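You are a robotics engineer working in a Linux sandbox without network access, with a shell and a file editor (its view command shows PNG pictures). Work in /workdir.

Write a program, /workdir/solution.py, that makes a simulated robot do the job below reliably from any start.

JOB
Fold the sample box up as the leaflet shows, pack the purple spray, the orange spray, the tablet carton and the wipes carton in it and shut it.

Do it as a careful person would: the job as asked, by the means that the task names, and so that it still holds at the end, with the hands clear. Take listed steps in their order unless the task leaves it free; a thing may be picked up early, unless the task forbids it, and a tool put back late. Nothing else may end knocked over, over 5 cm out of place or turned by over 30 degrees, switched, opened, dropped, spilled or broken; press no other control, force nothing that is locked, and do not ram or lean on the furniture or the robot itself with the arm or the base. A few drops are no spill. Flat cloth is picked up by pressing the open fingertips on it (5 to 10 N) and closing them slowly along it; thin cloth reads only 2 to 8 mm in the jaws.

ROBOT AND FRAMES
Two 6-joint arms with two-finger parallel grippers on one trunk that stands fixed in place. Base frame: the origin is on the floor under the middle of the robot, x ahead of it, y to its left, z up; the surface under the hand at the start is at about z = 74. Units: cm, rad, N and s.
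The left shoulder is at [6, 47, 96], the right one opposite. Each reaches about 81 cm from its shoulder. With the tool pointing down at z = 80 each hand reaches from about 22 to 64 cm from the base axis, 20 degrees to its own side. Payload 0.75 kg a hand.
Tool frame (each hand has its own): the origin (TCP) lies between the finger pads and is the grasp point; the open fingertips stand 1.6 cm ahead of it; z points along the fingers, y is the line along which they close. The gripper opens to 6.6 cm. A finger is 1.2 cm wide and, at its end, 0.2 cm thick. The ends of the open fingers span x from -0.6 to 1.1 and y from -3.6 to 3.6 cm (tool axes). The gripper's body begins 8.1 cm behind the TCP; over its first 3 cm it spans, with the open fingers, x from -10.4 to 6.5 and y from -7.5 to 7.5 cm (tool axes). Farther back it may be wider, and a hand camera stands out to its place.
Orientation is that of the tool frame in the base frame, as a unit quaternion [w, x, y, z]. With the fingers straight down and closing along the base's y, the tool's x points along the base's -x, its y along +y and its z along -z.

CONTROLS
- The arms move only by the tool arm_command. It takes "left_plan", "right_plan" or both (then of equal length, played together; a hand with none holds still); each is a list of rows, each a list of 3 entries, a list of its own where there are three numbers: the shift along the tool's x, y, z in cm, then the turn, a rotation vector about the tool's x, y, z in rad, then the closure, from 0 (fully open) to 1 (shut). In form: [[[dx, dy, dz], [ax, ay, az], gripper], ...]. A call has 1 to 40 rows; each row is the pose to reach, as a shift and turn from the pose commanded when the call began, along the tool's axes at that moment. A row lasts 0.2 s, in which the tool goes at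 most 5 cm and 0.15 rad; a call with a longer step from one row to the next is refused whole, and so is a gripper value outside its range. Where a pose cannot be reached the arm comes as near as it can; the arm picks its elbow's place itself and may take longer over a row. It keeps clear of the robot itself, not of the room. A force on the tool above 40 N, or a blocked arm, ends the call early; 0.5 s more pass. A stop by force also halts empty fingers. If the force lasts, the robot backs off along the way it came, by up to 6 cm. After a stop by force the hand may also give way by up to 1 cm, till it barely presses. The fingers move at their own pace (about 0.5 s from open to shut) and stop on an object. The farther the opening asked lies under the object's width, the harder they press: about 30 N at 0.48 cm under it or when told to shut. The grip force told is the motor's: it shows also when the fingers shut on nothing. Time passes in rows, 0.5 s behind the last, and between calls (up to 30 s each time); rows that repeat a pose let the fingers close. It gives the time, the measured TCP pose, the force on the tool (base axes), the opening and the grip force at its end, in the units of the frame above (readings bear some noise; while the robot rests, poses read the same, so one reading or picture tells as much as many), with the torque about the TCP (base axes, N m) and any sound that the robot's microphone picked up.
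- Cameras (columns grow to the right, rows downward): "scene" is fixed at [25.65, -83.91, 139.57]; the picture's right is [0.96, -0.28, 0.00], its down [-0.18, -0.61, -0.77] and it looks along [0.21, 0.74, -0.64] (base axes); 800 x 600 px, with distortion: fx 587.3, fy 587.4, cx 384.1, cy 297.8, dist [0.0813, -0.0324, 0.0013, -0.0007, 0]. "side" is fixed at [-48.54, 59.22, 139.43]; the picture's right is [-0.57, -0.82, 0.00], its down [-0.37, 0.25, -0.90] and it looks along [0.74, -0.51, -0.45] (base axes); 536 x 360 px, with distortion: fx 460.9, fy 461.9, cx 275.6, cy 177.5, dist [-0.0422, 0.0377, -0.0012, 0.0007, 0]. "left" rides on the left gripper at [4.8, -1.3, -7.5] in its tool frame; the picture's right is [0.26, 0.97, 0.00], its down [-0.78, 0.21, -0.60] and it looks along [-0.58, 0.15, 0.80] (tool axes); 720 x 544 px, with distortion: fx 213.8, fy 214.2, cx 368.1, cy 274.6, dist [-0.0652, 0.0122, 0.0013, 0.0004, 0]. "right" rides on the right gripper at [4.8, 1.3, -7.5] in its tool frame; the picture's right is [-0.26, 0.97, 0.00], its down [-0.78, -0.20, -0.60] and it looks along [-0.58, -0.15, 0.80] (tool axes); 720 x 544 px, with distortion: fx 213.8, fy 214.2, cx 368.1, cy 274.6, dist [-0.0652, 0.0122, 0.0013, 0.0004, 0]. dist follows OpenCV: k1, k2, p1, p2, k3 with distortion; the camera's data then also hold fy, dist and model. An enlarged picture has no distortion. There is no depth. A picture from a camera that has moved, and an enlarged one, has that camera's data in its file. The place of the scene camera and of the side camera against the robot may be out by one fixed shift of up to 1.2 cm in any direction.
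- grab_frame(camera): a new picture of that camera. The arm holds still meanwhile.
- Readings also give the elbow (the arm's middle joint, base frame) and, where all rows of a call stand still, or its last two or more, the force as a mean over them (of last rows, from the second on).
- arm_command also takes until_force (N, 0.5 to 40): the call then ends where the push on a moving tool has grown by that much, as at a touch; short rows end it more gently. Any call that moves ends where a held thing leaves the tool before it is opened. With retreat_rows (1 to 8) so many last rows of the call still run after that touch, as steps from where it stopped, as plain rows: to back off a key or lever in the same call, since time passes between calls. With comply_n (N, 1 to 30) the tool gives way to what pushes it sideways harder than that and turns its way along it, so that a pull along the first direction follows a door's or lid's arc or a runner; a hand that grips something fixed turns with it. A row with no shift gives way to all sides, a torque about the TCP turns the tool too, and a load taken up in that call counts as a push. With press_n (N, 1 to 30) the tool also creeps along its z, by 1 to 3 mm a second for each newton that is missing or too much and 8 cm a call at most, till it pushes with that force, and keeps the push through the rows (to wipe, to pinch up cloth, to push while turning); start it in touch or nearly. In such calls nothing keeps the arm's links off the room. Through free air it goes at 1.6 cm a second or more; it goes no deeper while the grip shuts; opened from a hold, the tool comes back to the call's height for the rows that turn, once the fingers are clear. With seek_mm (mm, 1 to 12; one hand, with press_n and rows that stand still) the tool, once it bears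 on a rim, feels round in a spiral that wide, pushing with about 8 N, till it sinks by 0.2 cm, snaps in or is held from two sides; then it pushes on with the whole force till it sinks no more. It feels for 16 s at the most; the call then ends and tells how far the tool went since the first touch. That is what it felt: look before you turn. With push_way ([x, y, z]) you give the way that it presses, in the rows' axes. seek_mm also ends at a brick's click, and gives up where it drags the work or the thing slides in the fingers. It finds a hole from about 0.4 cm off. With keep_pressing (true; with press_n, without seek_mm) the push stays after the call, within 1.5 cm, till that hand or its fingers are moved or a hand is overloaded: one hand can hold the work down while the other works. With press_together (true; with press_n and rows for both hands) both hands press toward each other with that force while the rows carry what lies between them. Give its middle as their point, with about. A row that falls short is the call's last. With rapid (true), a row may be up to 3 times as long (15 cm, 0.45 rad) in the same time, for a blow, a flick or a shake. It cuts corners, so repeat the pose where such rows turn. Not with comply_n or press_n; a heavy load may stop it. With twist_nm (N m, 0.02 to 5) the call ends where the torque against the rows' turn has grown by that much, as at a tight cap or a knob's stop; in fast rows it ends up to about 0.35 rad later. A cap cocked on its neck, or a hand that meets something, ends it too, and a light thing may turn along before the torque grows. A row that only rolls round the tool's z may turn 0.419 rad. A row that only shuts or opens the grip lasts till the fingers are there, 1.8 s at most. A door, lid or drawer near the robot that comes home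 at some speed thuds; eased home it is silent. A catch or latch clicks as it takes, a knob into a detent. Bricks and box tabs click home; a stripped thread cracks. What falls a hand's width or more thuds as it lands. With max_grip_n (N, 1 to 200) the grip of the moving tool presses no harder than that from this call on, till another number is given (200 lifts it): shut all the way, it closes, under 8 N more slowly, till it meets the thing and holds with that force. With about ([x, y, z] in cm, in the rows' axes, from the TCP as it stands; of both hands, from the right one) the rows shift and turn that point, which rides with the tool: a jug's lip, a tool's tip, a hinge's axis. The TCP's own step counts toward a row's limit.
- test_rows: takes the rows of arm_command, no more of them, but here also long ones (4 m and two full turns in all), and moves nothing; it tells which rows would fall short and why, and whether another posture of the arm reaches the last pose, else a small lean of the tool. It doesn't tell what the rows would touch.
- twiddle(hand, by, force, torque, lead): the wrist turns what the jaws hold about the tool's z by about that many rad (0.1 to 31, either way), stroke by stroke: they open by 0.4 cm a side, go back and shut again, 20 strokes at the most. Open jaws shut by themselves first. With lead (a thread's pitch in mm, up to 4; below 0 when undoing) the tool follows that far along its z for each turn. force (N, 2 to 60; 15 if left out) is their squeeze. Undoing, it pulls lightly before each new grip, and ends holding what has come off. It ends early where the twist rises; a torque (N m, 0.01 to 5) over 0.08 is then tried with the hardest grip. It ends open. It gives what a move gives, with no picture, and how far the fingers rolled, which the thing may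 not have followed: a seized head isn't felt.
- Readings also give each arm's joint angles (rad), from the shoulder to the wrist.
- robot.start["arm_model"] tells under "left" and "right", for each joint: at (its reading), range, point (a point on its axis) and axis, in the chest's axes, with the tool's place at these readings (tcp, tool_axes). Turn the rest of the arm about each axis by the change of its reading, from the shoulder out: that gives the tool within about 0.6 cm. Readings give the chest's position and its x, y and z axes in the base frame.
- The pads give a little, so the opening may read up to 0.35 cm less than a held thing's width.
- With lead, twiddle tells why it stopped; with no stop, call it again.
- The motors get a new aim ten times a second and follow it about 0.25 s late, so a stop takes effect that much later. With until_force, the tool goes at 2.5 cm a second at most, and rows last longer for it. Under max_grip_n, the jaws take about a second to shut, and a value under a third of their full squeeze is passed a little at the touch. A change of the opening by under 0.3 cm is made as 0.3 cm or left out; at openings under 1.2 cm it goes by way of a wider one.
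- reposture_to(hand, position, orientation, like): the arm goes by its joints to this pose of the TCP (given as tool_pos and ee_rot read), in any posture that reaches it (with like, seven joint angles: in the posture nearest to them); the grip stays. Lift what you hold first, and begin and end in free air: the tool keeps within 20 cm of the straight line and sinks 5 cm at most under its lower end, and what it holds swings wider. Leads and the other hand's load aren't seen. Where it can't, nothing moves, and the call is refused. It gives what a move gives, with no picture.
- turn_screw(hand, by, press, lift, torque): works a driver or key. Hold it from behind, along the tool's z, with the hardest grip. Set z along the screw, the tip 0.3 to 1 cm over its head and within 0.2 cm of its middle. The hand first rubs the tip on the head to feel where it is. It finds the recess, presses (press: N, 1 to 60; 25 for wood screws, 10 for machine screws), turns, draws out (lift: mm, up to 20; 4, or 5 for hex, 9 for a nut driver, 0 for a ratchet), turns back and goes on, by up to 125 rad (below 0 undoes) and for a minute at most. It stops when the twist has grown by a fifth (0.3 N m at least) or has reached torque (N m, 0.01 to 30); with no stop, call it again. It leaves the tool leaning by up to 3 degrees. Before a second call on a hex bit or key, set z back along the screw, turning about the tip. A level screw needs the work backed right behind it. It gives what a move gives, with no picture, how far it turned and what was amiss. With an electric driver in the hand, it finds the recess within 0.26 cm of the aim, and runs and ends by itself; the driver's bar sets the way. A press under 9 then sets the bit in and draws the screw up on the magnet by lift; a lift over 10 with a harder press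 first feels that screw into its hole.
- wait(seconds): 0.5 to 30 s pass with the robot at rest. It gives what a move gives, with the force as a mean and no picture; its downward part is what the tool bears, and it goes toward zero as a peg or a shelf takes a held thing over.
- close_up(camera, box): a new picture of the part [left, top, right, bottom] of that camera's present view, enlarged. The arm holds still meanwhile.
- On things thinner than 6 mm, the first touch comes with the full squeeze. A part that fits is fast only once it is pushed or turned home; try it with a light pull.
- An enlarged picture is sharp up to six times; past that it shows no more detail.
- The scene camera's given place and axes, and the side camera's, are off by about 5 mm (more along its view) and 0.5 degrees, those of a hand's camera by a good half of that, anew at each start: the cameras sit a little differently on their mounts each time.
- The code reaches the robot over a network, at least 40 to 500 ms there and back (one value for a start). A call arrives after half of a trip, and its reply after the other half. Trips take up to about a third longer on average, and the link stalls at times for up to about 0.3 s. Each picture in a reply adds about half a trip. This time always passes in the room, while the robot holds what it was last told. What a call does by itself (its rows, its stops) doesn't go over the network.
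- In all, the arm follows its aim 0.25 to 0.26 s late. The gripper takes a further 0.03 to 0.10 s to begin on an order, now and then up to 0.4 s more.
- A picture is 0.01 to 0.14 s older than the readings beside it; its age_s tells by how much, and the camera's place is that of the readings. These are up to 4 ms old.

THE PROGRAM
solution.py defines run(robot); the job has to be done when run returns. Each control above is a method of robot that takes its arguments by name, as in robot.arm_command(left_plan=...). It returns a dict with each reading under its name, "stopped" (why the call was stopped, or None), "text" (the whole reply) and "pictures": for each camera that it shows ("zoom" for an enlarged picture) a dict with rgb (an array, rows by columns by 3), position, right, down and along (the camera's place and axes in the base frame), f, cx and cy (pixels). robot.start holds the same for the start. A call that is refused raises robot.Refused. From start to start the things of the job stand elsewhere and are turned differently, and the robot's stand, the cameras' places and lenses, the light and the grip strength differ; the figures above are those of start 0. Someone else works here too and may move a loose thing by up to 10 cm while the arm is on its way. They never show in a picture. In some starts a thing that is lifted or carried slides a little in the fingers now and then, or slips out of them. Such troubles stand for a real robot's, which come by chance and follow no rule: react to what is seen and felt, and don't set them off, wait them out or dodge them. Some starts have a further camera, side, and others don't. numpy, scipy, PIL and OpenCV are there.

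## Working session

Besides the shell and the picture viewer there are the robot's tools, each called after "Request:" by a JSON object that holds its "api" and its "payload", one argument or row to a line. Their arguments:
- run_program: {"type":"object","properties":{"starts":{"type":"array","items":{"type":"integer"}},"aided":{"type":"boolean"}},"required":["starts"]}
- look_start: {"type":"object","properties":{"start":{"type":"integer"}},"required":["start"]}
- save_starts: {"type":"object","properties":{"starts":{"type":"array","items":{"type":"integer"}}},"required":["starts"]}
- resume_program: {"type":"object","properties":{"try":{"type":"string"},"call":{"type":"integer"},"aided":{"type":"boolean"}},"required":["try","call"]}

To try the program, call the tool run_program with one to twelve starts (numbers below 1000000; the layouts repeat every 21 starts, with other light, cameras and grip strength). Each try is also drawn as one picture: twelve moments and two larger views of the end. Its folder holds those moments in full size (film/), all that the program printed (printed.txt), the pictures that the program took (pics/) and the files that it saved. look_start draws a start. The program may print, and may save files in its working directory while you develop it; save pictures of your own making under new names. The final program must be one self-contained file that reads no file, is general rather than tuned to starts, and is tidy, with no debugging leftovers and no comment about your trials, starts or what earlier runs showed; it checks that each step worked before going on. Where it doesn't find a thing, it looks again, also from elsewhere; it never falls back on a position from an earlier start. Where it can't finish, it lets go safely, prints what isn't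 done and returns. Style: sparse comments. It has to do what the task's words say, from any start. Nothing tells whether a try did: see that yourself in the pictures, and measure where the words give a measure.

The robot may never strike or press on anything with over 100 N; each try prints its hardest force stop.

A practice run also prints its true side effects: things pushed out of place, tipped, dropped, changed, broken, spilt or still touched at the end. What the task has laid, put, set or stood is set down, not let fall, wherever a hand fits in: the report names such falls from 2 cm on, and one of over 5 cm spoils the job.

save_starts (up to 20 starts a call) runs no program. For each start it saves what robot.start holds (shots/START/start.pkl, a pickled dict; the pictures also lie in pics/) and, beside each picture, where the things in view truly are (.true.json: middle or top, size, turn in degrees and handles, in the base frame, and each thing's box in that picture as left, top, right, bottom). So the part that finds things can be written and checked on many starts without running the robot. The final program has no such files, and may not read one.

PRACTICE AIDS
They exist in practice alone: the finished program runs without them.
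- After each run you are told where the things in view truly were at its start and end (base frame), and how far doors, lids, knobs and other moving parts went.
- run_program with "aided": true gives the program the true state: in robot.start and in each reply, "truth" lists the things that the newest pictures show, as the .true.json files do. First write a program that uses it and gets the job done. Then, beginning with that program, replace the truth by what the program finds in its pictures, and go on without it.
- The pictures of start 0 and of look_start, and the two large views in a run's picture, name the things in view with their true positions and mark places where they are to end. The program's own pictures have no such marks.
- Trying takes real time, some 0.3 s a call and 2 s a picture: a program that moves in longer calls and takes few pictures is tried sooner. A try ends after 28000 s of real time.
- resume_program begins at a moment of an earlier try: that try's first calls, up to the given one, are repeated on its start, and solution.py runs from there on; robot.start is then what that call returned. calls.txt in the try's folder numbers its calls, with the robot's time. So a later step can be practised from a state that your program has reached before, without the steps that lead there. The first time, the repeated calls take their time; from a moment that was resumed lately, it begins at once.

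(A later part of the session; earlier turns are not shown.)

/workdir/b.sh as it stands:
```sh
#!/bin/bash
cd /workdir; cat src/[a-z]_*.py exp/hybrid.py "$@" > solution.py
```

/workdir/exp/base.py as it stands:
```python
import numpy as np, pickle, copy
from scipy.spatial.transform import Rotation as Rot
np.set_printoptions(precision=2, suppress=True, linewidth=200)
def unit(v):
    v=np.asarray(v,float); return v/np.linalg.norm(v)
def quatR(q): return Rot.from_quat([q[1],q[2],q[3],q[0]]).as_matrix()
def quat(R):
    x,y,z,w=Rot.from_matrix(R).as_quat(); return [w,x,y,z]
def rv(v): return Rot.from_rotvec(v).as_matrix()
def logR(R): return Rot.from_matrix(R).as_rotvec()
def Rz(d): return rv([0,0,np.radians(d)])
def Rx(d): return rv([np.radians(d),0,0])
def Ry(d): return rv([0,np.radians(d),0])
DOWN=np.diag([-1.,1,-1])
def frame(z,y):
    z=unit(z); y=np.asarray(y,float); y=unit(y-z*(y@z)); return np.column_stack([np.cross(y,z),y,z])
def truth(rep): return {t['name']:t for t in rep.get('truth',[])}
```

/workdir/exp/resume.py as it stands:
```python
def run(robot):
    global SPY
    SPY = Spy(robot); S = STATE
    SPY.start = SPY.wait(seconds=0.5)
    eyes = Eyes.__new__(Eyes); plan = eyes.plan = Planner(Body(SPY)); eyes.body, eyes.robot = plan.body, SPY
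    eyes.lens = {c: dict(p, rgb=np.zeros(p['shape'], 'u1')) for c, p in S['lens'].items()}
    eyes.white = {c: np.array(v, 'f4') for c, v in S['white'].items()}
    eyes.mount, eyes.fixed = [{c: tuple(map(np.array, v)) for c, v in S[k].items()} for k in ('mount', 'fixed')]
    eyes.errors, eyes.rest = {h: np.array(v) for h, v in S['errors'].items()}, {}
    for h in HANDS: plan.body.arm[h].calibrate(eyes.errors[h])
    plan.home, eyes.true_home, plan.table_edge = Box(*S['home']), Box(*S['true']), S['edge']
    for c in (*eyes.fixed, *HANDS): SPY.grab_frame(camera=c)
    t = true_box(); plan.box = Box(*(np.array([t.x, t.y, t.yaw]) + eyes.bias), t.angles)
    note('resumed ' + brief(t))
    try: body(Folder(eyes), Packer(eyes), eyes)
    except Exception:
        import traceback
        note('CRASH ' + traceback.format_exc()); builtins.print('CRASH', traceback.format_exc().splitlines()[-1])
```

```bash
cd /workdir; cat src/d_view.py src/k_pack.py
```

```text
# ---------------------------------------------------------------- fitting shapes to pictures

BROWN, DARK, COARSE = 0.12, 0.42, 4
OFFSETS = np.arange(-12, 12.1, 0.75)
Edges = namedtuple('Edges', 'panel point way beside face crease')


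def box_edges():
    """Points on both faces along the blank's cut edges and creases."""
    found = []
    for index, (name, panel) in enumerate(PANELS.items()):
        children = [child for child in PANELS.values() if child.parent == name]
        for a, b in zip(panel.outline, np.roll(panel.outline, -1, 0)):
            middle, count = (a + b) / 2, int(np.linalg.norm(b - a) / 0.55)
            if count < 3 or any(abs((middle - child.hinge) @ child.out) < 0.01 for child in children):
                continue
            crease = abs((middle - panel.hinge) @ panel.out) < 0.01
            found += [(index, point + UP * face * CARD / 2, unit(b - a), np.cross(unit(b - a), UP), face, crease)
                      for point in np.linspace(a, b, count + 1)[1:-1] for face in (-1, 1)]
    return Edges(*map(np.array, zip(*found)))


def carries(crease, name):
    return name is not None and (name == crease or carries(crease, PANELS[name].parent))


EDGES = box_edges()
PARENTS = np.array([list(PANELS).index(panel.parent or 'floor') for panel in PANELS.values()])
CARRIED = np.array([[carries(crease, name) for crease in CREASES] for name in PANELS])
OUTLINES = {name: np.vstack([np.linspace(a, b, int(np.linalg.norm(b - a) / 4) + 1, endpoint=False)
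                             for a, b in zip(panel.outline, np.roll(panel.outline, -1, 0))])
            for name, panel in PANELS.items()}
BORDERS = {name: ConvexHull(panel.outline[:, :2]).equations for name, panel in PANELS.items()}


def white_of(picture):
    rgb = picture['rgb'][::4, ::4].reshape(-1, 3).astype('f4')
    return np.median(rgb[rgb.sum(1) > np.percentile(rgb.sum(1), 85)], axis=0)


def camera_axes(picture):
    u, _, v = np.linalg.svd(np.column_stack([picture[axis] for axis in ('right', 'down', 'along')]))
    return u @ v


class View:
    """A picture without its distortion and colour cast, and the place that it was taken from."""

    def __init__(self, picture, white, R, t, robot_parts=()):
        self.R, self.t, self.slack, self.shades = R, t, (0.15, 0.003), None
        self.f, self.c = np.array([picture['f'], picture.get('fy', picture['f'])]), np.array([picture['cx'], picture['cy']])
        K = np.array([[self.f[0], 0, self.c[0]], [0, self.f[1], self.c[1]], [0, 0, 1]])
        rgb = cv2.undistort(np.ascontiguousarray(picture['rgb']), K, np.array(picture.get('dist', [0.0] * 5)))
        rgb = cv2.GaussianBlur(rgb.astype('f4'), (0, 0), 0.7) / white
        self.rgb = rgb / max(np.percentile(rgb[::8, ::8].mean(2), 93), 0.5)
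        light, brown = self.rgb.mean(2), self.rgb[..., 0] - self.rgb[..., 2]
        robot, grey = np.zeros(light.shape, 'u1'), np.ptp(self.rgb, axis=2) < BROWN
        for part in robot_parts:
            if ((part - t) @ R[:, 2]).max() > 3:
                cv2.fillConvexPoly(robot, cv2.convexHull(self.pixels(part).astype('i4')), 1)
        robot = cv2.morphologyEx(cv2.dilate(robot, np.ones((13, 13))) & (light < 0.62) & grey, cv2.MORPH_OPEN, np.ones((4, 4)))
        self.free = cv2.erode(1 - robot.astype('f4'), np.ones((9, 9)), borderValue=0)
        self.lit = self.free * ((light > DARK) | (brown > BROWN))
        self.near_card = self.free * cv2.dilate((brown > BROWN).astype('f4'), np.ones((7, 7)))
        self.features = np.dstack([np.log(light + 0.1), 1.5 * brown])
        self.card = self.shrunk(np.clip((brown - BROWN) / 0.06, -1, 1) * self.lit)

    @staticmethod
    def shrunk(image):
        return cv2.resize(image.astype('f4'), None, fx=1 / COARSE, fy=1 / COARSE, interpolation=cv2.INTER_AREA)

    def pixels(self, points):
        v = (points - self.t) @ self.R
        return np.clip(v[..., :2] / np.maximum(v[..., 2:], 0.5) * self.f + self.c, -9000, 9000)

    @staticmethod
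    def sample(image, pixels):
        return cv2.remap(image, np.atleast_3d(pixels).astype('f4'), None, cv2.INTER_LINEAR)

    def silhouette(self, polygons):
        mask = np.zeros(self.card.shape, 'u1')
        corners = (((self.pixels(np.vstack(polygons)) + 0.5) / COARSE - 0.5) * 16).astype('i4')
        for polygon in np.split(corners, np.cumsum([len(polygon) for polygon in polygons])[:-1]):
            cv2.fillPoly(mask, [polygon], 1, shift=4)
        return mask > 0

    def cover(self, box):
        """How many more pixels of card than of other things lie within the box's silhouette."""
        return self.card[self.silhouette([box.world(box.at(name, OUTLINES[name])) for name in PANELS])].sum() * COARSE ** 2

    def visible(self, box):
        """(indices, points, directions) of the edge points that face the camera and are not hidden."""
        turns, shifts = map(np.array, zip(*(box.frames[name] for name in PANELS)))
        angles, eye = np.array([0] + [box.angles[name] for name in CREASES])[EDGES.panel], box.local(self.t)
        mitre = EDGES.crease * np.tan(np.radians(np.minimum(angles, 110)) / 2) * np.where(EDGES.face > 0, -CARD / 2, CARD / 4)
        R = turns[EDGES.panel]
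        points = np.einsum('nij,nj->ni', R, EDGES.point + EDGES.beside * mitre[:, None]) + shifts[EDGES.panel]
        rays = eye - points
        rays, far = rays / np.linalg.norm(rays, axis=1)[:, None], np.linalg.norm(rays, axis=1)
        first = (R[:, :, 2] * rays).sum(1) * EDGES.face
        second = np.where(EDGES.crease, (turns[PARENTS[EDGES.panel], :, 2] * rays).sum(1) * EDGES.face,
                          np.einsum('nij,nj,ni->n', R, EDGES.beside, rays))
        facing = np.where(EDGES.crease & (EDGES.face > 0), np.minimum(first, second), np.maximum(first, second))
        seen = (facing > 0.05) & ~(EDGES.crease & (angles < 20)) & ((box.world(points) - self.t) @ self.R[:, 2] > 4)
        seen &= self.sample(self.free, self.pixels(box.world(points))[None])[0] > 0.5
        which = np.flatnonzero(seen)
        for index, name in enumerate(PANELS):
            start, way = (points[which] - shifts[index]) @ turns[index], rays[which] @ turns[index]
            length = (CARD / 2 - start[:, 2]) / (way[:, 2] + 1e-9)
            outside = ((start + way * length[:, None])[:, :2] @ BORDERS[name][:, :2].T + BORDERS[name][:, 2]).max(1)
            which = which[(outside > 0.1) | (length < 0.1) | (length > far[which]) | (EDGES.panel[which] == index)]
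        return which, box.world(points[which]), np.einsum('nij,nj->ni', R[which], EDGES.way[which]) @ box.R.T

    def profiles(self, points, ways, offsets=OFFSETS):
        """How sharply the picture changes across each edge, and how many pixels the edge moves when its point does."""
        line = np.cross(points - self.t, ways) @ self.R
        line /= np.linalg.norm(line[:, :2], axis=1)[:, None] + 1e-9
        across, pixels = line[:, None, :2], self.pixels(points)[:, None] + offsets[:, None] * line[:, None, :2]
        along = across[..., ::-1] * [1.2, -1.2]
        change = sum(self.sample(self.features, pixels + along * k + across * d) * d for k in (-1, 1) for d in (-0.9, 0.9))
        change = (change ** 2).sum(2)
        return (change / (change + 0.12 ** 2) * self.sample(self.near_card, pixels),
                line @ self.R.T * (self.f[0] / ((points - self.t) @ self.R[:, 2]))[:, None])

    def contour(self, box):
        """(panel, length in pixels, how sharp it is in the picture) for each piece of edge that is lit and in view."""
        which, points, ways = self.visible(box)
        if not len(which):
            return np.zeros((3, 0), int)
        lit = self.sample(cv2.blur(self.lit, (7, 7)), self.pixels(points)[None])[0] > 0.1
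        length = np.linalg.norm(self.pixels(points + ways * 0.55) - self.pixels(points), axis=1)
        return EDGES.panel[which], np.minimum(length, 8) * lit, self.profiles(points, ways, np.array([-1.0, 0, 1]))[0].mean(1)

    def agreement(self, box):
        _, length, sharp = self.contour(box)
        return length @ (sharp - 0.35) + self.cover(box) / 8

    def move(self, shift, spin):
        self.t, self.R = self.t + shift, turn(spin) @ self.R


def climb(score, start, steps, halvings=4):
    """The values near start with the highest score."""
    values, best = np.array(start, float), score(start)
    for size in 0.5 ** np.arange(halvings + 1):
        better = True
        while better:
            better = False
            for step in np.vstack([steps, np.negative(steps)]) * size:
                while (value := score(values + step)) > best:
                    values, best, better = values + step, value, True
    return values, best


def priors(views, spread):
    return 1 / np.concatenate([spread] + [np.repeat(view.slack, 3) for view in views]) ** 2


def adjust(views, box, spread, widths=((5, 3.5), (2.5, 1.8), (1.3, 1.0))):
    """Bring the box's edges onto those in the pictures, each camera giving way by its slack (cm, rad).

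    spread tells how unsure x, y, yaw and the folds are. Returns the box and what the pictures tell (an inverse covariance).
    """
    prior = priors(views, spread)
    total, size = np.zeros(len(prior)), len(spread)
    for stage in widths:
        axes, hinges = np.transpose([(box.R @ box.frames[name][0] @ np.cross(PANELS[name].out, UP),
                                      box.world(box.at(name, PANELS[name].hinge))) for name in CREASES], (1, 0, 2))
        J, sharp, weight = np.zeros((0, len(prior))), np.zeros((0, len(OFFSETS))), np.zeros(0)
        for k, view in enumerate(views):
            which, points, ways = view.visible(box)
            if not len(which):
                continue
            profiles, pull = view.profiles(points, ways)
            rows = np.zeros((len(which), len(prior)))
            rows[:, :2], rows[:, 2] = pull[:, :2], np.radians(np.cross(points - box.origin, pull)[:, 2])
            rows[:, 3:size] = np.radians((np.cross(points[:, None] - hinges, pull[:, None]) * axes).sum(2)) * CARRIED[EDGES.panel[which]]
            rows[:, size + 6 * k:size + 6 * k + 6] = -np.hstack([pull, np.cross(points - view.t, pull)])
            J, sharp = np.vstack([J, rows]), np.vstack([sharp, profiles ** 2])
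            weight = np.append(weight, 0.15 / (0.5 ** 2 + 0.06 ** 2 * (pull ** 2).sum(1)))
        step = np.zeros(len(prior))
        for width in np.repeat(stage, 5):
            near = sharp * np.exp(-0.5 * ((OFFSETS - (J @ step)[:, None]) / width) ** 2)
            mass = near.sum(1) + 1e-9
            trust = weight * mass / (mass + 0.8)
            known = J.T @ (J * trust[:, None])
            step = np.linalg.solve(known + np.diag(prior), J.T @ (trust * (near @ OFFSETS) / mass) - prior * total)
        total += step
        box = box.stepped(step[:size])
        for view, change in zip(views, step[size:].reshape(-1, 6)):
            view.move(change[:3], change[3:])
    return box, known


# ---------------------------------------------------------------- packing

Grip = namedtuple('Grip', 'spin lean along width')
WALLS = ['floor'] + SIDES + FORE_EARS + REAR_EARS + FRONT_CHAIN
WIDER = 0.55


class Packer(Worker):
    def __init__(self, eyes):
        super().__init__(eyes)
        self.held = None

    def within(self, item, across, back, front):
        X, Y, _ = self.plan.box.local(item.points()).T
        return np.abs(X).max() < across and Y.min() > -back and Y.max() < front

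    def stowed(self, item):
        """Whether it lies in the box, clear of where the lid's wings and flap go."""
        return self.within(item, 8.8, 8.4, 6.6)

    def others(self, kind):
        return [item for item in {**self.plan.goods, **self.plan.packed}.values() if item.kind != kind]

    def neighbours(self, kind):
        """Points of the other goods, in the box's frame."""
        return self.plan.box.local(np.vstack([NOTHING] + [item.points() for item in self.others(kind)]))

    def slots(self, kind):
        """(cost, item) for free places in the box: sprays across its back, cartons before them."""
        box, others = self.plan.box, self.others(kind)
        if Item(kind, 0, 0, 0).round:
            places = [(2 * (y + 5.7) + 0.1 * abs(x), x, y, yaw)
                      for x, y, yaw in itertools.product((0, -1.6, 1.6), np.arange(-5.7, 3.5, 0.25), (0, 180))]
        else:
            xs = (-4.8, -3.7, 3.7, 4.8) + (0,) * (len(self.plan.packed) > 2)
            places = [(0.6 * abs(y - 3.4) + 0.4 * abs(abs(x) - 3.7), x, y, yaw)
                      for x, y, yaw in itertools.product(xs, np.arange(4.4, -5.5, -0.25), range(0, 360, 90))]
        slots = [(cost, Item(kind, *box.world((x, y, 0))[:2], box.yaw + yaw)) for cost, x, y, yaw in sorted(places)]
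        return [(cost, item) for cost, item in slots
                if self.within(item, 8.2, 7.3, 6.95) and not any(item.meets(one, 0.2) for one in others)]

    def stopovers(self, kind):
        """(cost, item) for free places on the table, from where a thing can be taken with a better grip."""
        box, rest = self.plan.box, np.vstack(list(self.eyes.rest.values()))
        taken = cKDTree(np.vstack([self.neighbours(kind), box.points(), box.local(rest)])[:, :2])
        return [(20 + 0.1 * abs(x - 42), Item(kind, x, y, yaw))
                for x, y in itertools.product(range(38, 57, 3), np.arange(-6, rest[:, 1].max(initial=15) - 3, 3))
                if taken.query(box.local((x, y, 0))[:2])[0] > 6.5 for yaw in range(0, 360, 30)]

    def priced(self, cost, poses, around, least=0.05, **more):
        """An option for poses that are given in the room, if the fingers stay clear of the points around."""
        poses = [self.plan.box.local_pose(pose) for pose in poses]
        gap = hand_gap(poses[-1], around[np.linalg.norm(around - poses[-1].p, axis=1) < 18])
        return [Option(cost + 4 * max(0.55 - gap, 0), poses, [{}] * len(poses), WALLS, **more)] * bool(gap > least)

    def surroundings(self, kind):
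        walls = self.plan.box.points(WALLS[1:])
        return np.vstack([self.neighbours(kind), walls])

    def best(self, hand, options, far=WORK_X):
        """(cost, option) for the cheapest of the options that the hand can do."""
        plan = self.plan
        for cost, option, poses in plan.ranked(hand, options, [plan.box], 0):
            if plan.clears_box(option) and all(plan.in_room(hand_corners(pose), far) for pose in plan.box.poses(poses)):
                return cost[0], option
        return np.inf, None

    def placing(self, hand, grip, slots, around):
        """(cost, option) for the best way to set down what is held with that grip."""
        options, tried = [], {}
        for cost, item in slots:
            for roll in (0, 10, -10, 20, -20) if item.round else (0,):
                if tried.setdefault((item.yaw, roll), 0) < 9 and cosd(roll) * cosd(grip.lean) > cosd(48):
                    found = self.priced(cost + (roll / 20) ** 2, [item.grasp(grip, WIDER, roll)], around, args=item)
                    options += found
                    tried[item.yaw, roll] += len(found)
        return self.best(hand, options)

    @staticmethod
    def approach(item, grip, roll):
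        """The pose from which the thing is looked at and the one, with open fingers, in which it is taken."""
        pose = item.grasp(grip, 2.2, roll)
        return [lifted(shifted(pose, -pose.R[:, 2] * 8), TABLE + 6), pose]

    def picking(self, item):
        """The hand, and the option for it, with which a thing is best taken and then set down."""
        around, slots, found = self.surroundings(item.kind), self.slots(item.kind), []
        far = max(WORK_X, item.points()[:, 0].max() + 1.5)
        spins, shifts, rolls = ((0, 180), (0,), (0,)) if item.round else (range(0, 360, 90), (0, -1.2, 1.2), (0, 10, -10))
        for hand, spin, lean, along in itertools.product(HANDS, spins, LEANS + (46, -46), shifts):
            grip, options = Grip(spin, lean, along, item.kind.size[spin % 180 == 0]), []
            for roll in rolls:
                cost = (lean / 35) ** 2 + abs(along) / 2 + abs(roll) / 4 + 5 * (grip.width > 5)
                options += self.priced(cost, self.approach(item, grip, roll), around, args=(grip, roll))
            cost, option = self.best(hand, options, far)
            found += [(cost, hand, option)] * bool(option)
        best = (np.inf, None, None)
        for cost, hand, option in sorted(found, key=lambda entry: entry[0]):
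            if cost < best[0]:
                cost += min(self.placing(hand, option.args[0], slots, around)[0], 20)
                best = min(best, (cost, hand, option), key=lambda entry: entry[0])
        if not best[2]:
            raise Trouble(f'no hand can take the {item.kind.name}')
        return best[1:]

    @staticmethod
    def near(item, seen, distance):
        """seen, turned like item, if it is as good as the same."""
        if seen:
            turned = wrap(seen.yaw - item.yaw, 360 if item.round else 180)
            if np.hypot(seen.x - item.x, seen.y - item.y) < distance and abs(turned) < 14:
                return seen._replace(yaw=item.yaw + turned)

    def pick(self, kind):
        plan, go, local = self.plan, self.plan.go, self.plan.box.local_pose
        seen = self.eyes.locate(kind, HANDS[0])
        for _ in range(4):
            item = plan.goods[kind] = seen
            hand, option = self.picking(item)
            self.chosen = (hand, option.poses[0].R)
            plan.park(other(hand))
            plan.come_over(hand, option.poses[0])
            go(hand, option.poses[:1], 3.0)
            seen = spot([self.eyes.view(hand)], kind)
            note(f'pick {hand} {kind.name} {option.args}', item=seen or item) #DEBUG
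            if item := self.near(item, seen, 1.5):
                break
            seen = seen or self.eyes.locate(kind, hand)
        else:
            raise Trouble(f'the {kind.name} does not stay where it is')
        grip, roll = option.args
        above, pose = map(local, self.approach(item, grip, roll))
        self.body.arm[hand].trail = []
        go(hand, [above, shifted(pose, -pose.R[:, 2] * 2.5), pose], 1.5)
        seen = spot([self.eyes.view(hand)], kind)
        note(f'  between {bool(seen)}', item=seen or item) #DEBUG
        if not self.near(item, seen, 1.2):
            raise Stopped(f'the {kind.name} is not between the fingers')
        self.feel(hand, [shifted(pose, UP * (CARD - hand_corners(pose)[:, 2].min()))])
        go(hand, [pose] * 2 + [pose._replace(w=0.0)] * 6, max_grip_n=kind.squeeze)
        note(f'  gripped {self.body.opening(hand)} {self.body.squeeze(hand)}N', item=item) #DEBUG
        if not self.has(hand, kind, grip):
            go(hand, [pose] * 3)
            raise Stopped(f'the {kind.name} is not in the grip')
        taken = plan.box.poses([pose])[0]
        self.held, self.body.load[hand] = (hand, kind, grip), (item.points() - taken.p) @ taken.R
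        del plan.goods[kind]
        self.body.arm[hand].trail = []
        go(hand, [shifted(pose, UP * 1.5)], 0.7)
        go(hand, [lifted(above, plan.clear_height())], 2.0)
        self.body.arm[hand].trail = []

    def has(self, hand, kind, grip):
        return -0.8 < self.body.opening(hand) - grip.width < 0.45

    def forget_load(self):
        self.held, self.body.load = None, {}

    def put(self, in_box=True):
        plan, (hand, kind, grip) = self.plan, self.held
        around = self.surroundings(kind)
        option = self.placing(hand, grip, self.slots(kind) * in_box, around)[1] or self.placing(hand, grip, self.stopovers(kind), around)[1]
        if not option:
            raise Trouble(f'there is no place for the {kind.name}')
        pose, self.chosen = option.poses[0], (hand, option.poses[0].R)
        plan.come_over(hand, pose)
        self.see(hand)
        plan.come_over(hand, pose)
        note(f'put {plan.box.local(option.args.origin)} {wrap(option.args.yaw - plan.box.yaw):.0f} cost {option.cost:.1f} op {self.body.opening(hand)}', item=option.args) #DEBUG
        self.come_down(hand, pose)
        if self.within(option.args, 8.2, 7.3, 6.95):
            pose = shifted(pose, -EY * max(plan.box.local(option.args.points())[:, 1].max() - 5.8, 0))
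        plan.go(hand, [shifted(pose, UP * 0.5), pose, pose._replace(push=-UP * 4)], step=0.4)
        note(f'  down {self.body.pose(hand).p[2] - self.body.arm[hand].want.p[2]:.2f} op {self.body.opening(hand)}', item=option.args) #DEBUG
        if self.body.pose(hand).p[2] - self.body.arm[hand].want.p[2] > 1.5:
            raise Stopped(f'the {kind.name} has come down on something')
        self.forget_load()
        pose = pose._replace(w=min(self.body.opening(hand) + WIDER + 0.15, OPEN))
        self.body.arm[hand].want = self.body.arm[hand].want._replace(w=pose.w)
        plan.go(hand, [pose._replace(push=-UP * 2)] * 4 + [pose, shifted(pose, UP * 3)], step=0.8)
        plan.go(hand, [lifted(pose, 9.0)._replace(w=OPEN)], 3.0, max_grip_n=200)
        self.body.arm[hand].trail = []

    def check(self, kind, hand):
        """Look where a thing lies; tells whether it is packed."""
        item = self.eyes.locate(kind, hand)
        self.plan.packed.pop(kind, None)
        self.plan.goods.pop(kind, None)
        (self.plan.packed if self.stowed(item) else self.plan.goods)[kind] = item
        note(f'  check {kind.name} {self.stowed(item)} {self.plan.box.local(item.origin)} {wrap(item.yaw - self.plan.box.yaw):.0f}', item=item) #DEBUG
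        return kind in self.plan.packed

    def pack_one(self, kind):
        self.plan.failed = []
        for _ in range(12):
            if self.held and not self.has(*self.held):
                print(f'the {kind.name} has slipped out of the fingers')
                self.forget_load()
            elif self.held:
                self.attempt(self.put)
            elif self.check(kind, self.chosen[0]):
                return
            else:
                self.attempt(self.place_box)
                self.attempt(self.pick, kind)
        raise Trouble(f'the {kind.name} is not packed')

    def pack(self):
        for kind in KINDS * 2:
            self.pack_one(kind)
```

```bash
cd /workdir; ls; ls tries 2>/dev/null | tail -12; cat lg.py; cat mkres.py; cat mocks.sh; grep -h "left the" -r tries/094_start*/log.txt 2>/dev/null | head
```

```text
b.sh
build.sh
exp
lg.py
lib.sh
mkres.py
mock.py
mocks.sh
peak.sh
pics
runs
shots
solution.py
src
start0
tmp
tools_montage.py
"""lg.py DIR [from_call [to_call]] : compact log, one line per action"""
import sys,re
d=sys.argv[1]; a=int(sys.argv[2]) if len(sys.argv)>2 else 0; b=int(sys.argv[3]) if len(sys.argv)>3 else 99999
out=''
for l in open(f'/workdir/runs/{d}/log.txt'):
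    m=re.match(r' *(\d+) +(\d+) (.*)',l)
    if not m: out+='\n'+l.rstrip(); continue
    n,t,s=int(m[1]),m[2],m[3]
    if not a<=n<=b or 'register' in s or re.match(r' +(left|right) \[',s): continue
    top=not s.startswith('  ') and not s.startswith('!!')
    s=re.sub(r' +',' ',s).strip()
    s=re.sub(r'\[ ?(-?[\d.]+) +(-?[\d.]+) +(-?[\d.]+) ?\]',lambda m:'' if 'look' in s and 'BAD' not in s else m[0],s)
    for x,y in (('stopped in row','stop'),(' hand): the force on the tool passed its limit at',')F'),(' hand): the held thing left the tool',')LEFT'),(' rows',''),('right','R'),('left','L'),('fore ear','fe'),('rear ear','re'),('side','s'),('stroke','S'),('front','f'),('inner','i'),('miss R ','m'),('miss L ','mL'),('look ','lk'),(' | ',' '),('plan ','p'),('peak ','k'),('wing','w'),(', ',','),('=','')):
        s=s.replace(x,y)
    s=re.sub(r' +',' ',s)
    out+=(f'\n{n} ' if top else ' ; ')+s
print(out.strip())
"""mkres.py RUN_DIR body.py : solution.py that restores the survey's results and runs body(folder, packer, eyes)"""
import sys,subprocess,base64,pickle,json
from tmp.d import *
d='runs/'+sys.argv[1]
S=[e for e in load(d) if e['what']=='survey'][0]
lens={os.path.basename(p)[4:-4]:picture(p) for p in sorted(glob.glob(d+'/pics/000_*.png'))}
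start=pickle.load(open(f"shots/{int(sys.argv[1].split('start')[1])%21}/start.pkl",'rb'))
white={c:white_of(p).tolist() for c,p in lens.items()}
mount={}
for hand in HANDS:
    R,p=Rotation.from_quat(np.roll(start[hand+'_ee_rot'],-1)).as_matrix(),start['pictures'][hand]
    mount[hand]=((R.T@camera_axes(p)).tolist(),(np.subtract(p['position'],start[hand+'_tool_pos'])@R).tolist())
st=dict(lens={c:dict(f=p['f'],cx=p['cx'],cy=p['cy'],shape=p['rgb'].shape) for c,p in lens.items()},white=white,mount=mount,
        errors={h:v.tolist() for h,v in S['errors'].items()},fixed={c:(R.tolist(),t.tolist()) for c,(R,t) in S['fixed'].items()},
        home=[float(S['home'][k]) for k in('x','y','yaw')],true=[float(S['truth'][k]) for k in('x','y','yaw')],edge=float(S['edge']))
open('tmp/res_tail.py','w').write(f'\nSTATE = {st!r}\n'+open('exp/resume.py').read()+open(sys.argv[2]).read())
subprocess.run(['./b.sh','tmp/res_tail.py'])
#!/bin/bash
cd /workdir; echo "$@" | tr ' ' '\n' | OMP_NUM_THREADS=1 OPENBLAS_NUM_THREADS=1 xargs -P 2 -I{} sh -c 'echo "{}: $(python3 mock.py {} 2>&1 | tail -3 | cut -c1-150 | tr "\n" " ") drags $(grep -c " drag " /tmp/mk/{}/log.txt) puts $(grep -c " put " /tmp/mk/{}/log.txt) !! $(grep -c "!!" /tmp/mk/{}/log.txt)"'
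```

```bash
cd /workdir; cat mock.py; cat tmp/d.py
```

```text
"""kinematics-only stand-in to catch crashes and reach errors: python3 mock.py START [start.pkl]"""
import sys,json,runpy,os,pickle
exec(open('/workdir/exp/base.py').read()); exec(open('/workdir/exp/kin.py').read())
class Mock:
    class Refused(Exception): pass
    def __init__(s,n):
        s.start=pickle.load(open(f'/workdir/shots/{n}/start.pkl','rb')); T={}
        for c in ['scene','left','right','side']:
            for t in json.load(open(f'/workdir/shots/{n}/pics/000_{c}.true.json'))['things']: T[t['name']]=t
        s.items={}; s.chaos=float(os.environ.get('CHAOS',0)); s.noise=1; np.random.seed(n+int(os.environ.get('SEED',0))); s.edge=[25,24,30,23.5,27.5,28.5,30,25,27.5,20.5,23.5,24,23,24,24,18,30,25,28.5,23.5][n]; s.start['truth']=list(T.values()); s.T=[]; s.t=0; s.K={h:Kin(h) for h in('left','right')}; s.calls=0
        s.cmd={h:(np.array(s.start[h+'_tool_pos']),DOWN) for h in s.K}; s.q={h:joints(s.start,h) for h in s.K}; s.g={h:0 for h in s.K}
    def rep(s):
        s.calls+=1; r={'stopped':None,'text':'time','time_s':round(s.t,1),'truth':s.T,'pictures':{}}
        for h in s.K:
            q=s.q[h].copy(); q[1]+=0.018; p,R=s.K[h].fk(q)
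            r.update({h+'_tool_pos':p.tolist(),h+'_ee_rot':quat(R),h+'_joint angles':np.insert(q,2,0).tolist(),h+'_force':[0,0,0],h+'_ft_torque':[0,0,0],h+'_opening':6.6*(1-s.g[h]),h+'_finger_force':0})
        return r
    def arm_command(s,left_plan=None,right_plan=None,**k):
        stop=np.random.rand()<s.chaos; cut=np.random.rand()
        for h,P in(('left',left_plan),('right',right_plan)):
            if not P: continue
            if stop: P=P[:int(len(P)*cut)+1]
            assert 1<=len(P)<=40; p0,R0=s.cmd[h]; pp,RR=p0,R0
            for d,a,g in P:
                p,R=p0+R0@d,R0@rv(a); assert 0<=g<=1
                if np.linalg.norm(p-pp)>5 or np.linalg.norm(logR(RR.T@R))>.15: raise s.Refused(f'step {np.linalg.norm(p-pp)} {np.linalg.norm(logR(RR.T@R))}')
                q=s.K[h].ik(p,R,s.q[h]); assert q is not None,(h,p); s.q[h]=q; pp,RR=p,R; s.g[h]=g
            s.cmd[h]=(p,R); n=len(P)
        s.t+=n*.2+1; r=s.rep()
        if stop: r['stopped']='stopped: the force on the tool passed its limit at 40 N'
        return r
    def reposture_to(s,hand,position,orientation,like=None):
        s.cmd[hand]=(np.array(position),quatR(orientation)); s.q[hand]=s.K[hand].ik(*s.cmd[hand]); assert s.q[hand] is not None; s.t+=2; return s.rep()
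    def test_rows(s,**k): return {'text':'ok'}
    def wait(s,seconds): s.t+=seconds; return s.rep()
    def grab_frame(s,camera): return {'pictures':{camera:s.start['pictures'][camera]},'truth':s.T}
    def close_up(s,camera,box): return {'pictures':{'zoom':s.start['pictures'][camera]},'truth':s.T}
if __name__=='__main__':
    m=Mock(int(sys.argv[1])); d='/tmp/mk/'+sys.argv[1]; os.makedirs(d,exist_ok=True); os.chdir(d); os.system('rm -f log.txt dump.pkl')
    runpy.run_path('/workdir/solution.py')['run'](m); print('mock ok',m.t,m.calls)
from tmp.lib import *
import pickle,sys,json,os,glob,re
from PIL import Image
np.set_printoptions(precision=2,suppress=True,linewidth=160)
def load(d):
    out=[]
    with open(d+'/dump.pkl','rb') as f:
        while True:
            try: out.append(pickle.load(f))
            except EOFError: return out
def picture(path):
    p=json.load(open(path.replace('.png','.json'))); p['rgb']=np.array(Image.open(path).convert('RGB')); return p
import functools as _f
@_f.cache
def picmap(d):
    calls=[int(l.split()[0]) for l in open(d+'/calls.txt') if re.search('grab_frame|close_up',l)]
    pics=sorted((p for p in glob.glob(d+'/pics/*.png') if not os.path.basename(p).startswith('000_')),key=lambda p:int(os.path.basename(p).split('_')[0]))
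    assert len(pics)>=len(calls),(len(pics),len(calls))
    return dict(zip(calls[::-1],pics[::-1]))
def lens(d,camera):
    p=json.load(open(f'{d}/pics/000_{camera}.json'))
    if 'dist' not in p: p=pickle.load(open(f"shots/{int(d.split('start')[1])%21}/start.pkl",'rb'))['pictures'][camera]
    return {k:p[k] for k in ('dist','fy') if k in p}
def view_of(d,r):
    path=picmap(d)[r['call']] if r['call'] else f"{d}/pics/000_{r['camera']}.png"
    p=picture(path)
    if 'zoom' not in path:
        assert r['camera'] in path,(path,r['camera'],r['call'])
        p.update(lens(d,r['camera']))
    v=View(p,r['white'],r['R'],r['t'],r['parts']); v.slack=r['slack']; v.path=path
    return v
```

```bash
cd /workdir; ls runs | tail -8; grep -h "left the" runs/094_start*/log.txt | head; grep -h -B1 -A1 "left the" runs/094_start16/calls.txt | cut -c1-400 | head -20; python3 lg.py 094_start13 440 1100 | cut -c1-900; cat exp/resume.py
```

```text
092_start19
093_start19
094_start11
094_start13
094_start14
094_start16
094_start19
094_start3
 205  264 !! stopped in row 16 (right hand): the held thing left the tool, of 18 rows
 303  389 !! stopped in row 22 (right hand): the held thing left the tool, of 22 rows
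1193 1405 !! stopped in row 5 (left hand): the held thing left the tool, of 5 rows
1196 1410 !! stopped in row 16 (left hand): the held thing left the tool, of 29 rows
 328  430 !! stopped in row 12 (right hand): the held thing left the tool, of 12 rows
1672 2184 !! stopped in row 4 (left hand): the held thing left the tool, of 7 rows
; lk2 (38.5,-9.9,-1) s+89
460 drag R to (39.0,-9.8,-2) (38.5,-9.9,-1) s+89 s-86
473 sweep L fe- cost 0.28 [-0.14 -0.54 -0.83] [-0.97 0.26 -0. ] ; m-0.10 ; bent (41.1,-11.1,-16) s-87 fe--20 ; lk2 (40.3,-10.6,-16) s-87 fe--18 ; !! the box has slid while the fe- was folded
513 sweep L fe- cost 0.28 [ 0.03 -0.58 -0.82] [-0.98 0.16 -0.14] ; m-0.07 ; bent (40.4,-10.6,-16) s-82 fe-170 ; lk2 (40.3,-10.7,-16) s-82 fe-90
551 sweep R re+ cost 0.42 [-0.08 0.44 -0.9 ] [ 0.97 -0.18 -0.17] ; mL-0.05 ; bent (40.6,-10.7,-15) s+73 re+160 ; lk2 (40.5,-10.7,-15) s+73 re+84
586 sweep R re+ cost 0.28 [-0.03 0.58 -0.82] [-0.98 0.16 0.14] ; mL-0.03 ; bent (40.6,-10.8,-15) s+67 re+172 ; lk2 (40.5,-10.6,-14) s+70 re+95
621 sweep R re- cost 0.44 [-0.28 0.48 -0.83] [-0.87 -0.5 0. ] ; mL-0.10 ; bent (47.5,-8.6,23) s-92 re--37 ; lk2 (46.9,-9.0,24) s-87 re--37 ; !! the box has slid while the re- was folded
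661 sweep R re- cost 0.28 [-0.14 0.54 -0.83] [-0.97 -0.26 -0. ] ; mL-0.11 ; !! stop 4 (R)F 45 N,of 4 ; lk2 (47.1,-8.8,24) s-87 re--37
694 sweep R re- cost 0.28 [-0.14 0.54 -0.83] [0.97 0.26 0. ] ; mL-0.02 ; !! stop 4 (R)F 40 N,of 4 ; lk2 (47.2,-8.7,25) s-87 re--37
727 sweep R re- cost 0.28 [ 0.03 0.58 -0.82] [-0.98 -0.16 -0.14] ; mL-0.04 ; !! stop 4 (R)F 44 N,of 4 ; lk2 (47.4,-8.6,25) s-87 re--31
760 sweep R re- cost 0.28 [ 0.03 0.58 -0.82] [0.98 0.16 0.14] ; mL-0.11 ; bent (47.4,-8.7,25) s-75 re-163 ; lk2 (47.2,-8.4,25) s-75 re-87 ; lk2 (43.3,-11.3,1) s-87
800 drag R to (43.4,-11.2,0) (43.3,-11.3,1) s+71 s-87
809 straighten R s+ ; lk2 (42.9,-11.3,1) s+89 fe+85 re+94
832 prise L + 8.0 -12 ; down (42.7,-11.3,0) f5 rim2 i2 s+89 s-87 ; up (42.7,-11.3,1) f58 rim8 i7 s+89 s-87 fe+87 fe-90 ; lk6 (42.7,-11.3,1) f26 rim1 i1 s+89 s-87 fe+86 fe-90 ; lk2 (36.8,-8.3,0) s-87
888 drag R to (37.0,-8.1,0) (36.8,-8.3,0) s+89 s-87 ; lk2 (36.8,-11.1,0) s-87
903 drag R to (37.1,-11.1,-0) (36.8,-11.1,0) s+89 s-87
918 roll L -42 ; m-0.08 ; op 0.28 0N (37.0,-11.2,-1) f55 rim13 i12 s+88 s-87 fe+86 fe-90 ; op 0.25 0N (37.0,-11.2,-1) f91 rim13 i10 s+88 s-87 fe+90 fe-90 ; op 0.56 0N (37.0,-11.2,-1) f90 rim50 i11 s+88 s-88 fe+90 fe-90 ; op 4.73 1N (37.0,-11.2,-1) f66 rim95 i1 s+89 s-87 fe+88 fe-89 ; !! stop 4 (L)F 40 N,of 6 ; lk6 {'rim': -14,'i': 15} (37.0,-8.0,-1) f37 rim41 i-1 s+89 s-87 fe+86 fe-89 ; lk1 {'rim': -14,'i': 15} (37.0,-8.0,-1) ; lk2 {'rim': -14,'i': 15} (31.0,-5.1,12) s+89
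977 drag R to (31.3,-4.9,12) (31.0,-5.1,12) s+89 s-87 ; lk1 {'rim': -14,'i': 16} (31.0,-5.1,12)
992 roll L 12 ; m-0.03 ; op 0.2 0N (31.0,-5.1,12) f71 rim60 i1 s+88 s-87 fe+88 fe-89 ; op 0.62 0N (31.0,-5.1,12) f73 rim83 i4 s+88 s-87 fe+88 fe-89 ; op 4.42 0N (31.0,-5.1,12) f23 rim118 i7 s+92 s-91 fe+87 fe-89 ; op 4.09 0N (31.0,-5.2,12) f0 rim148 i8 s+89 s-87 fe+93 fe-93 ; op 2.69 1N (31.0,-5.2,12) f5 rim154 i7 s+86 s-85 fe+104 fe-104 ; op 0.9 0N (31.0,-5.2,12) f11 rim155 i7 s+84 s-83 fe+115 fe-115 ; seat op 0.39 clicks 0 (31.0,-5.2,12) f6 rim158 i7 ; seat op 0.39 clicks 0 (31.0,-5.2,12) f0 rim154 i26 ; seat op 0.39 clicks 0 (31.0,-5.2,12) f0 rim154 i26 ; seat op 0.48 clicks 0 (31.0,-5.2,12) f0 rim154 i26 ; lk6 {'rim': -16,'i': 18} (30.7,-5.5,12) f19 rim92 i12 s+82 s-82 fe+86 fe-90 ; lk1 {'rim': -16,'i': 18} (30.7,-5.5,12)
1059 straighten R s+ ; lk2 {'rim': -16,'i': 18} (30.5,-5.5,12) s+89 fe+86 re+94 ; lk1 {'rim': -16,'i': 18} (30.5,-5.5,12) ; lk2 {'rim': -15,'i': 20} (34.4,-5.8,12) s+89
1084 drag R to (34.8,-5.3,12) (34.4,-5.8,12) s+89 s-82 ; lk1 {'rim': -15,'i': 19} (34.4,-5.8,12)
1093 straighten R s-
def run(robot):
    global SPY
    SPY = Spy(robot); S = STATE
    SPY.start = SPY.wait(seconds=0.5)
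    eyes = Eyes.__new__(Eyes); plan = eyes.plan = Planner(Body(SPY)); eyes.body, eyes.robot = plan.body, SPY
    eyes.lens = {c: dict(p, rgb=np.zeros(p['shape'], 'u1')) for c, p in S['lens'].items()}
    eyes.white = {c: np.array(v, 'f4') for c, v in S['white'].items()}
    eyes.mount, eyes.fixed = [{c: tuple(map(np.array, v)) for c, v in S[k].items()} for k in ('mount', 'fixed')]
    eyes.errors, eyes.rest = {h: np.array(v) for h, v in S['errors'].items()}, {}
    for h in HANDS: plan.body.arm[h].calibrate(eyes.errors[h])
    plan.home, eyes.true_home, plan.table_edge = Box(*S['home']), Box(*S['true']), S['edge']
    for c in (*eyes.fixed, *HANDS): SPY.grab_frame(camera=c)
    t = true_box(); plan.box = Box(*(np.array([t.x, t.y, t.yaw]) + eyes.bias), t.angles)
    note('resumed ' + brief(t))
    try: body(Folder(eyes), Packer(eyes), eyes)
    except Exception:
        import traceback
        note('CRASH ' + traceback.format_exc()); builtins.print('CRASH', traceback.format_exc().splitlines()[-1])
```

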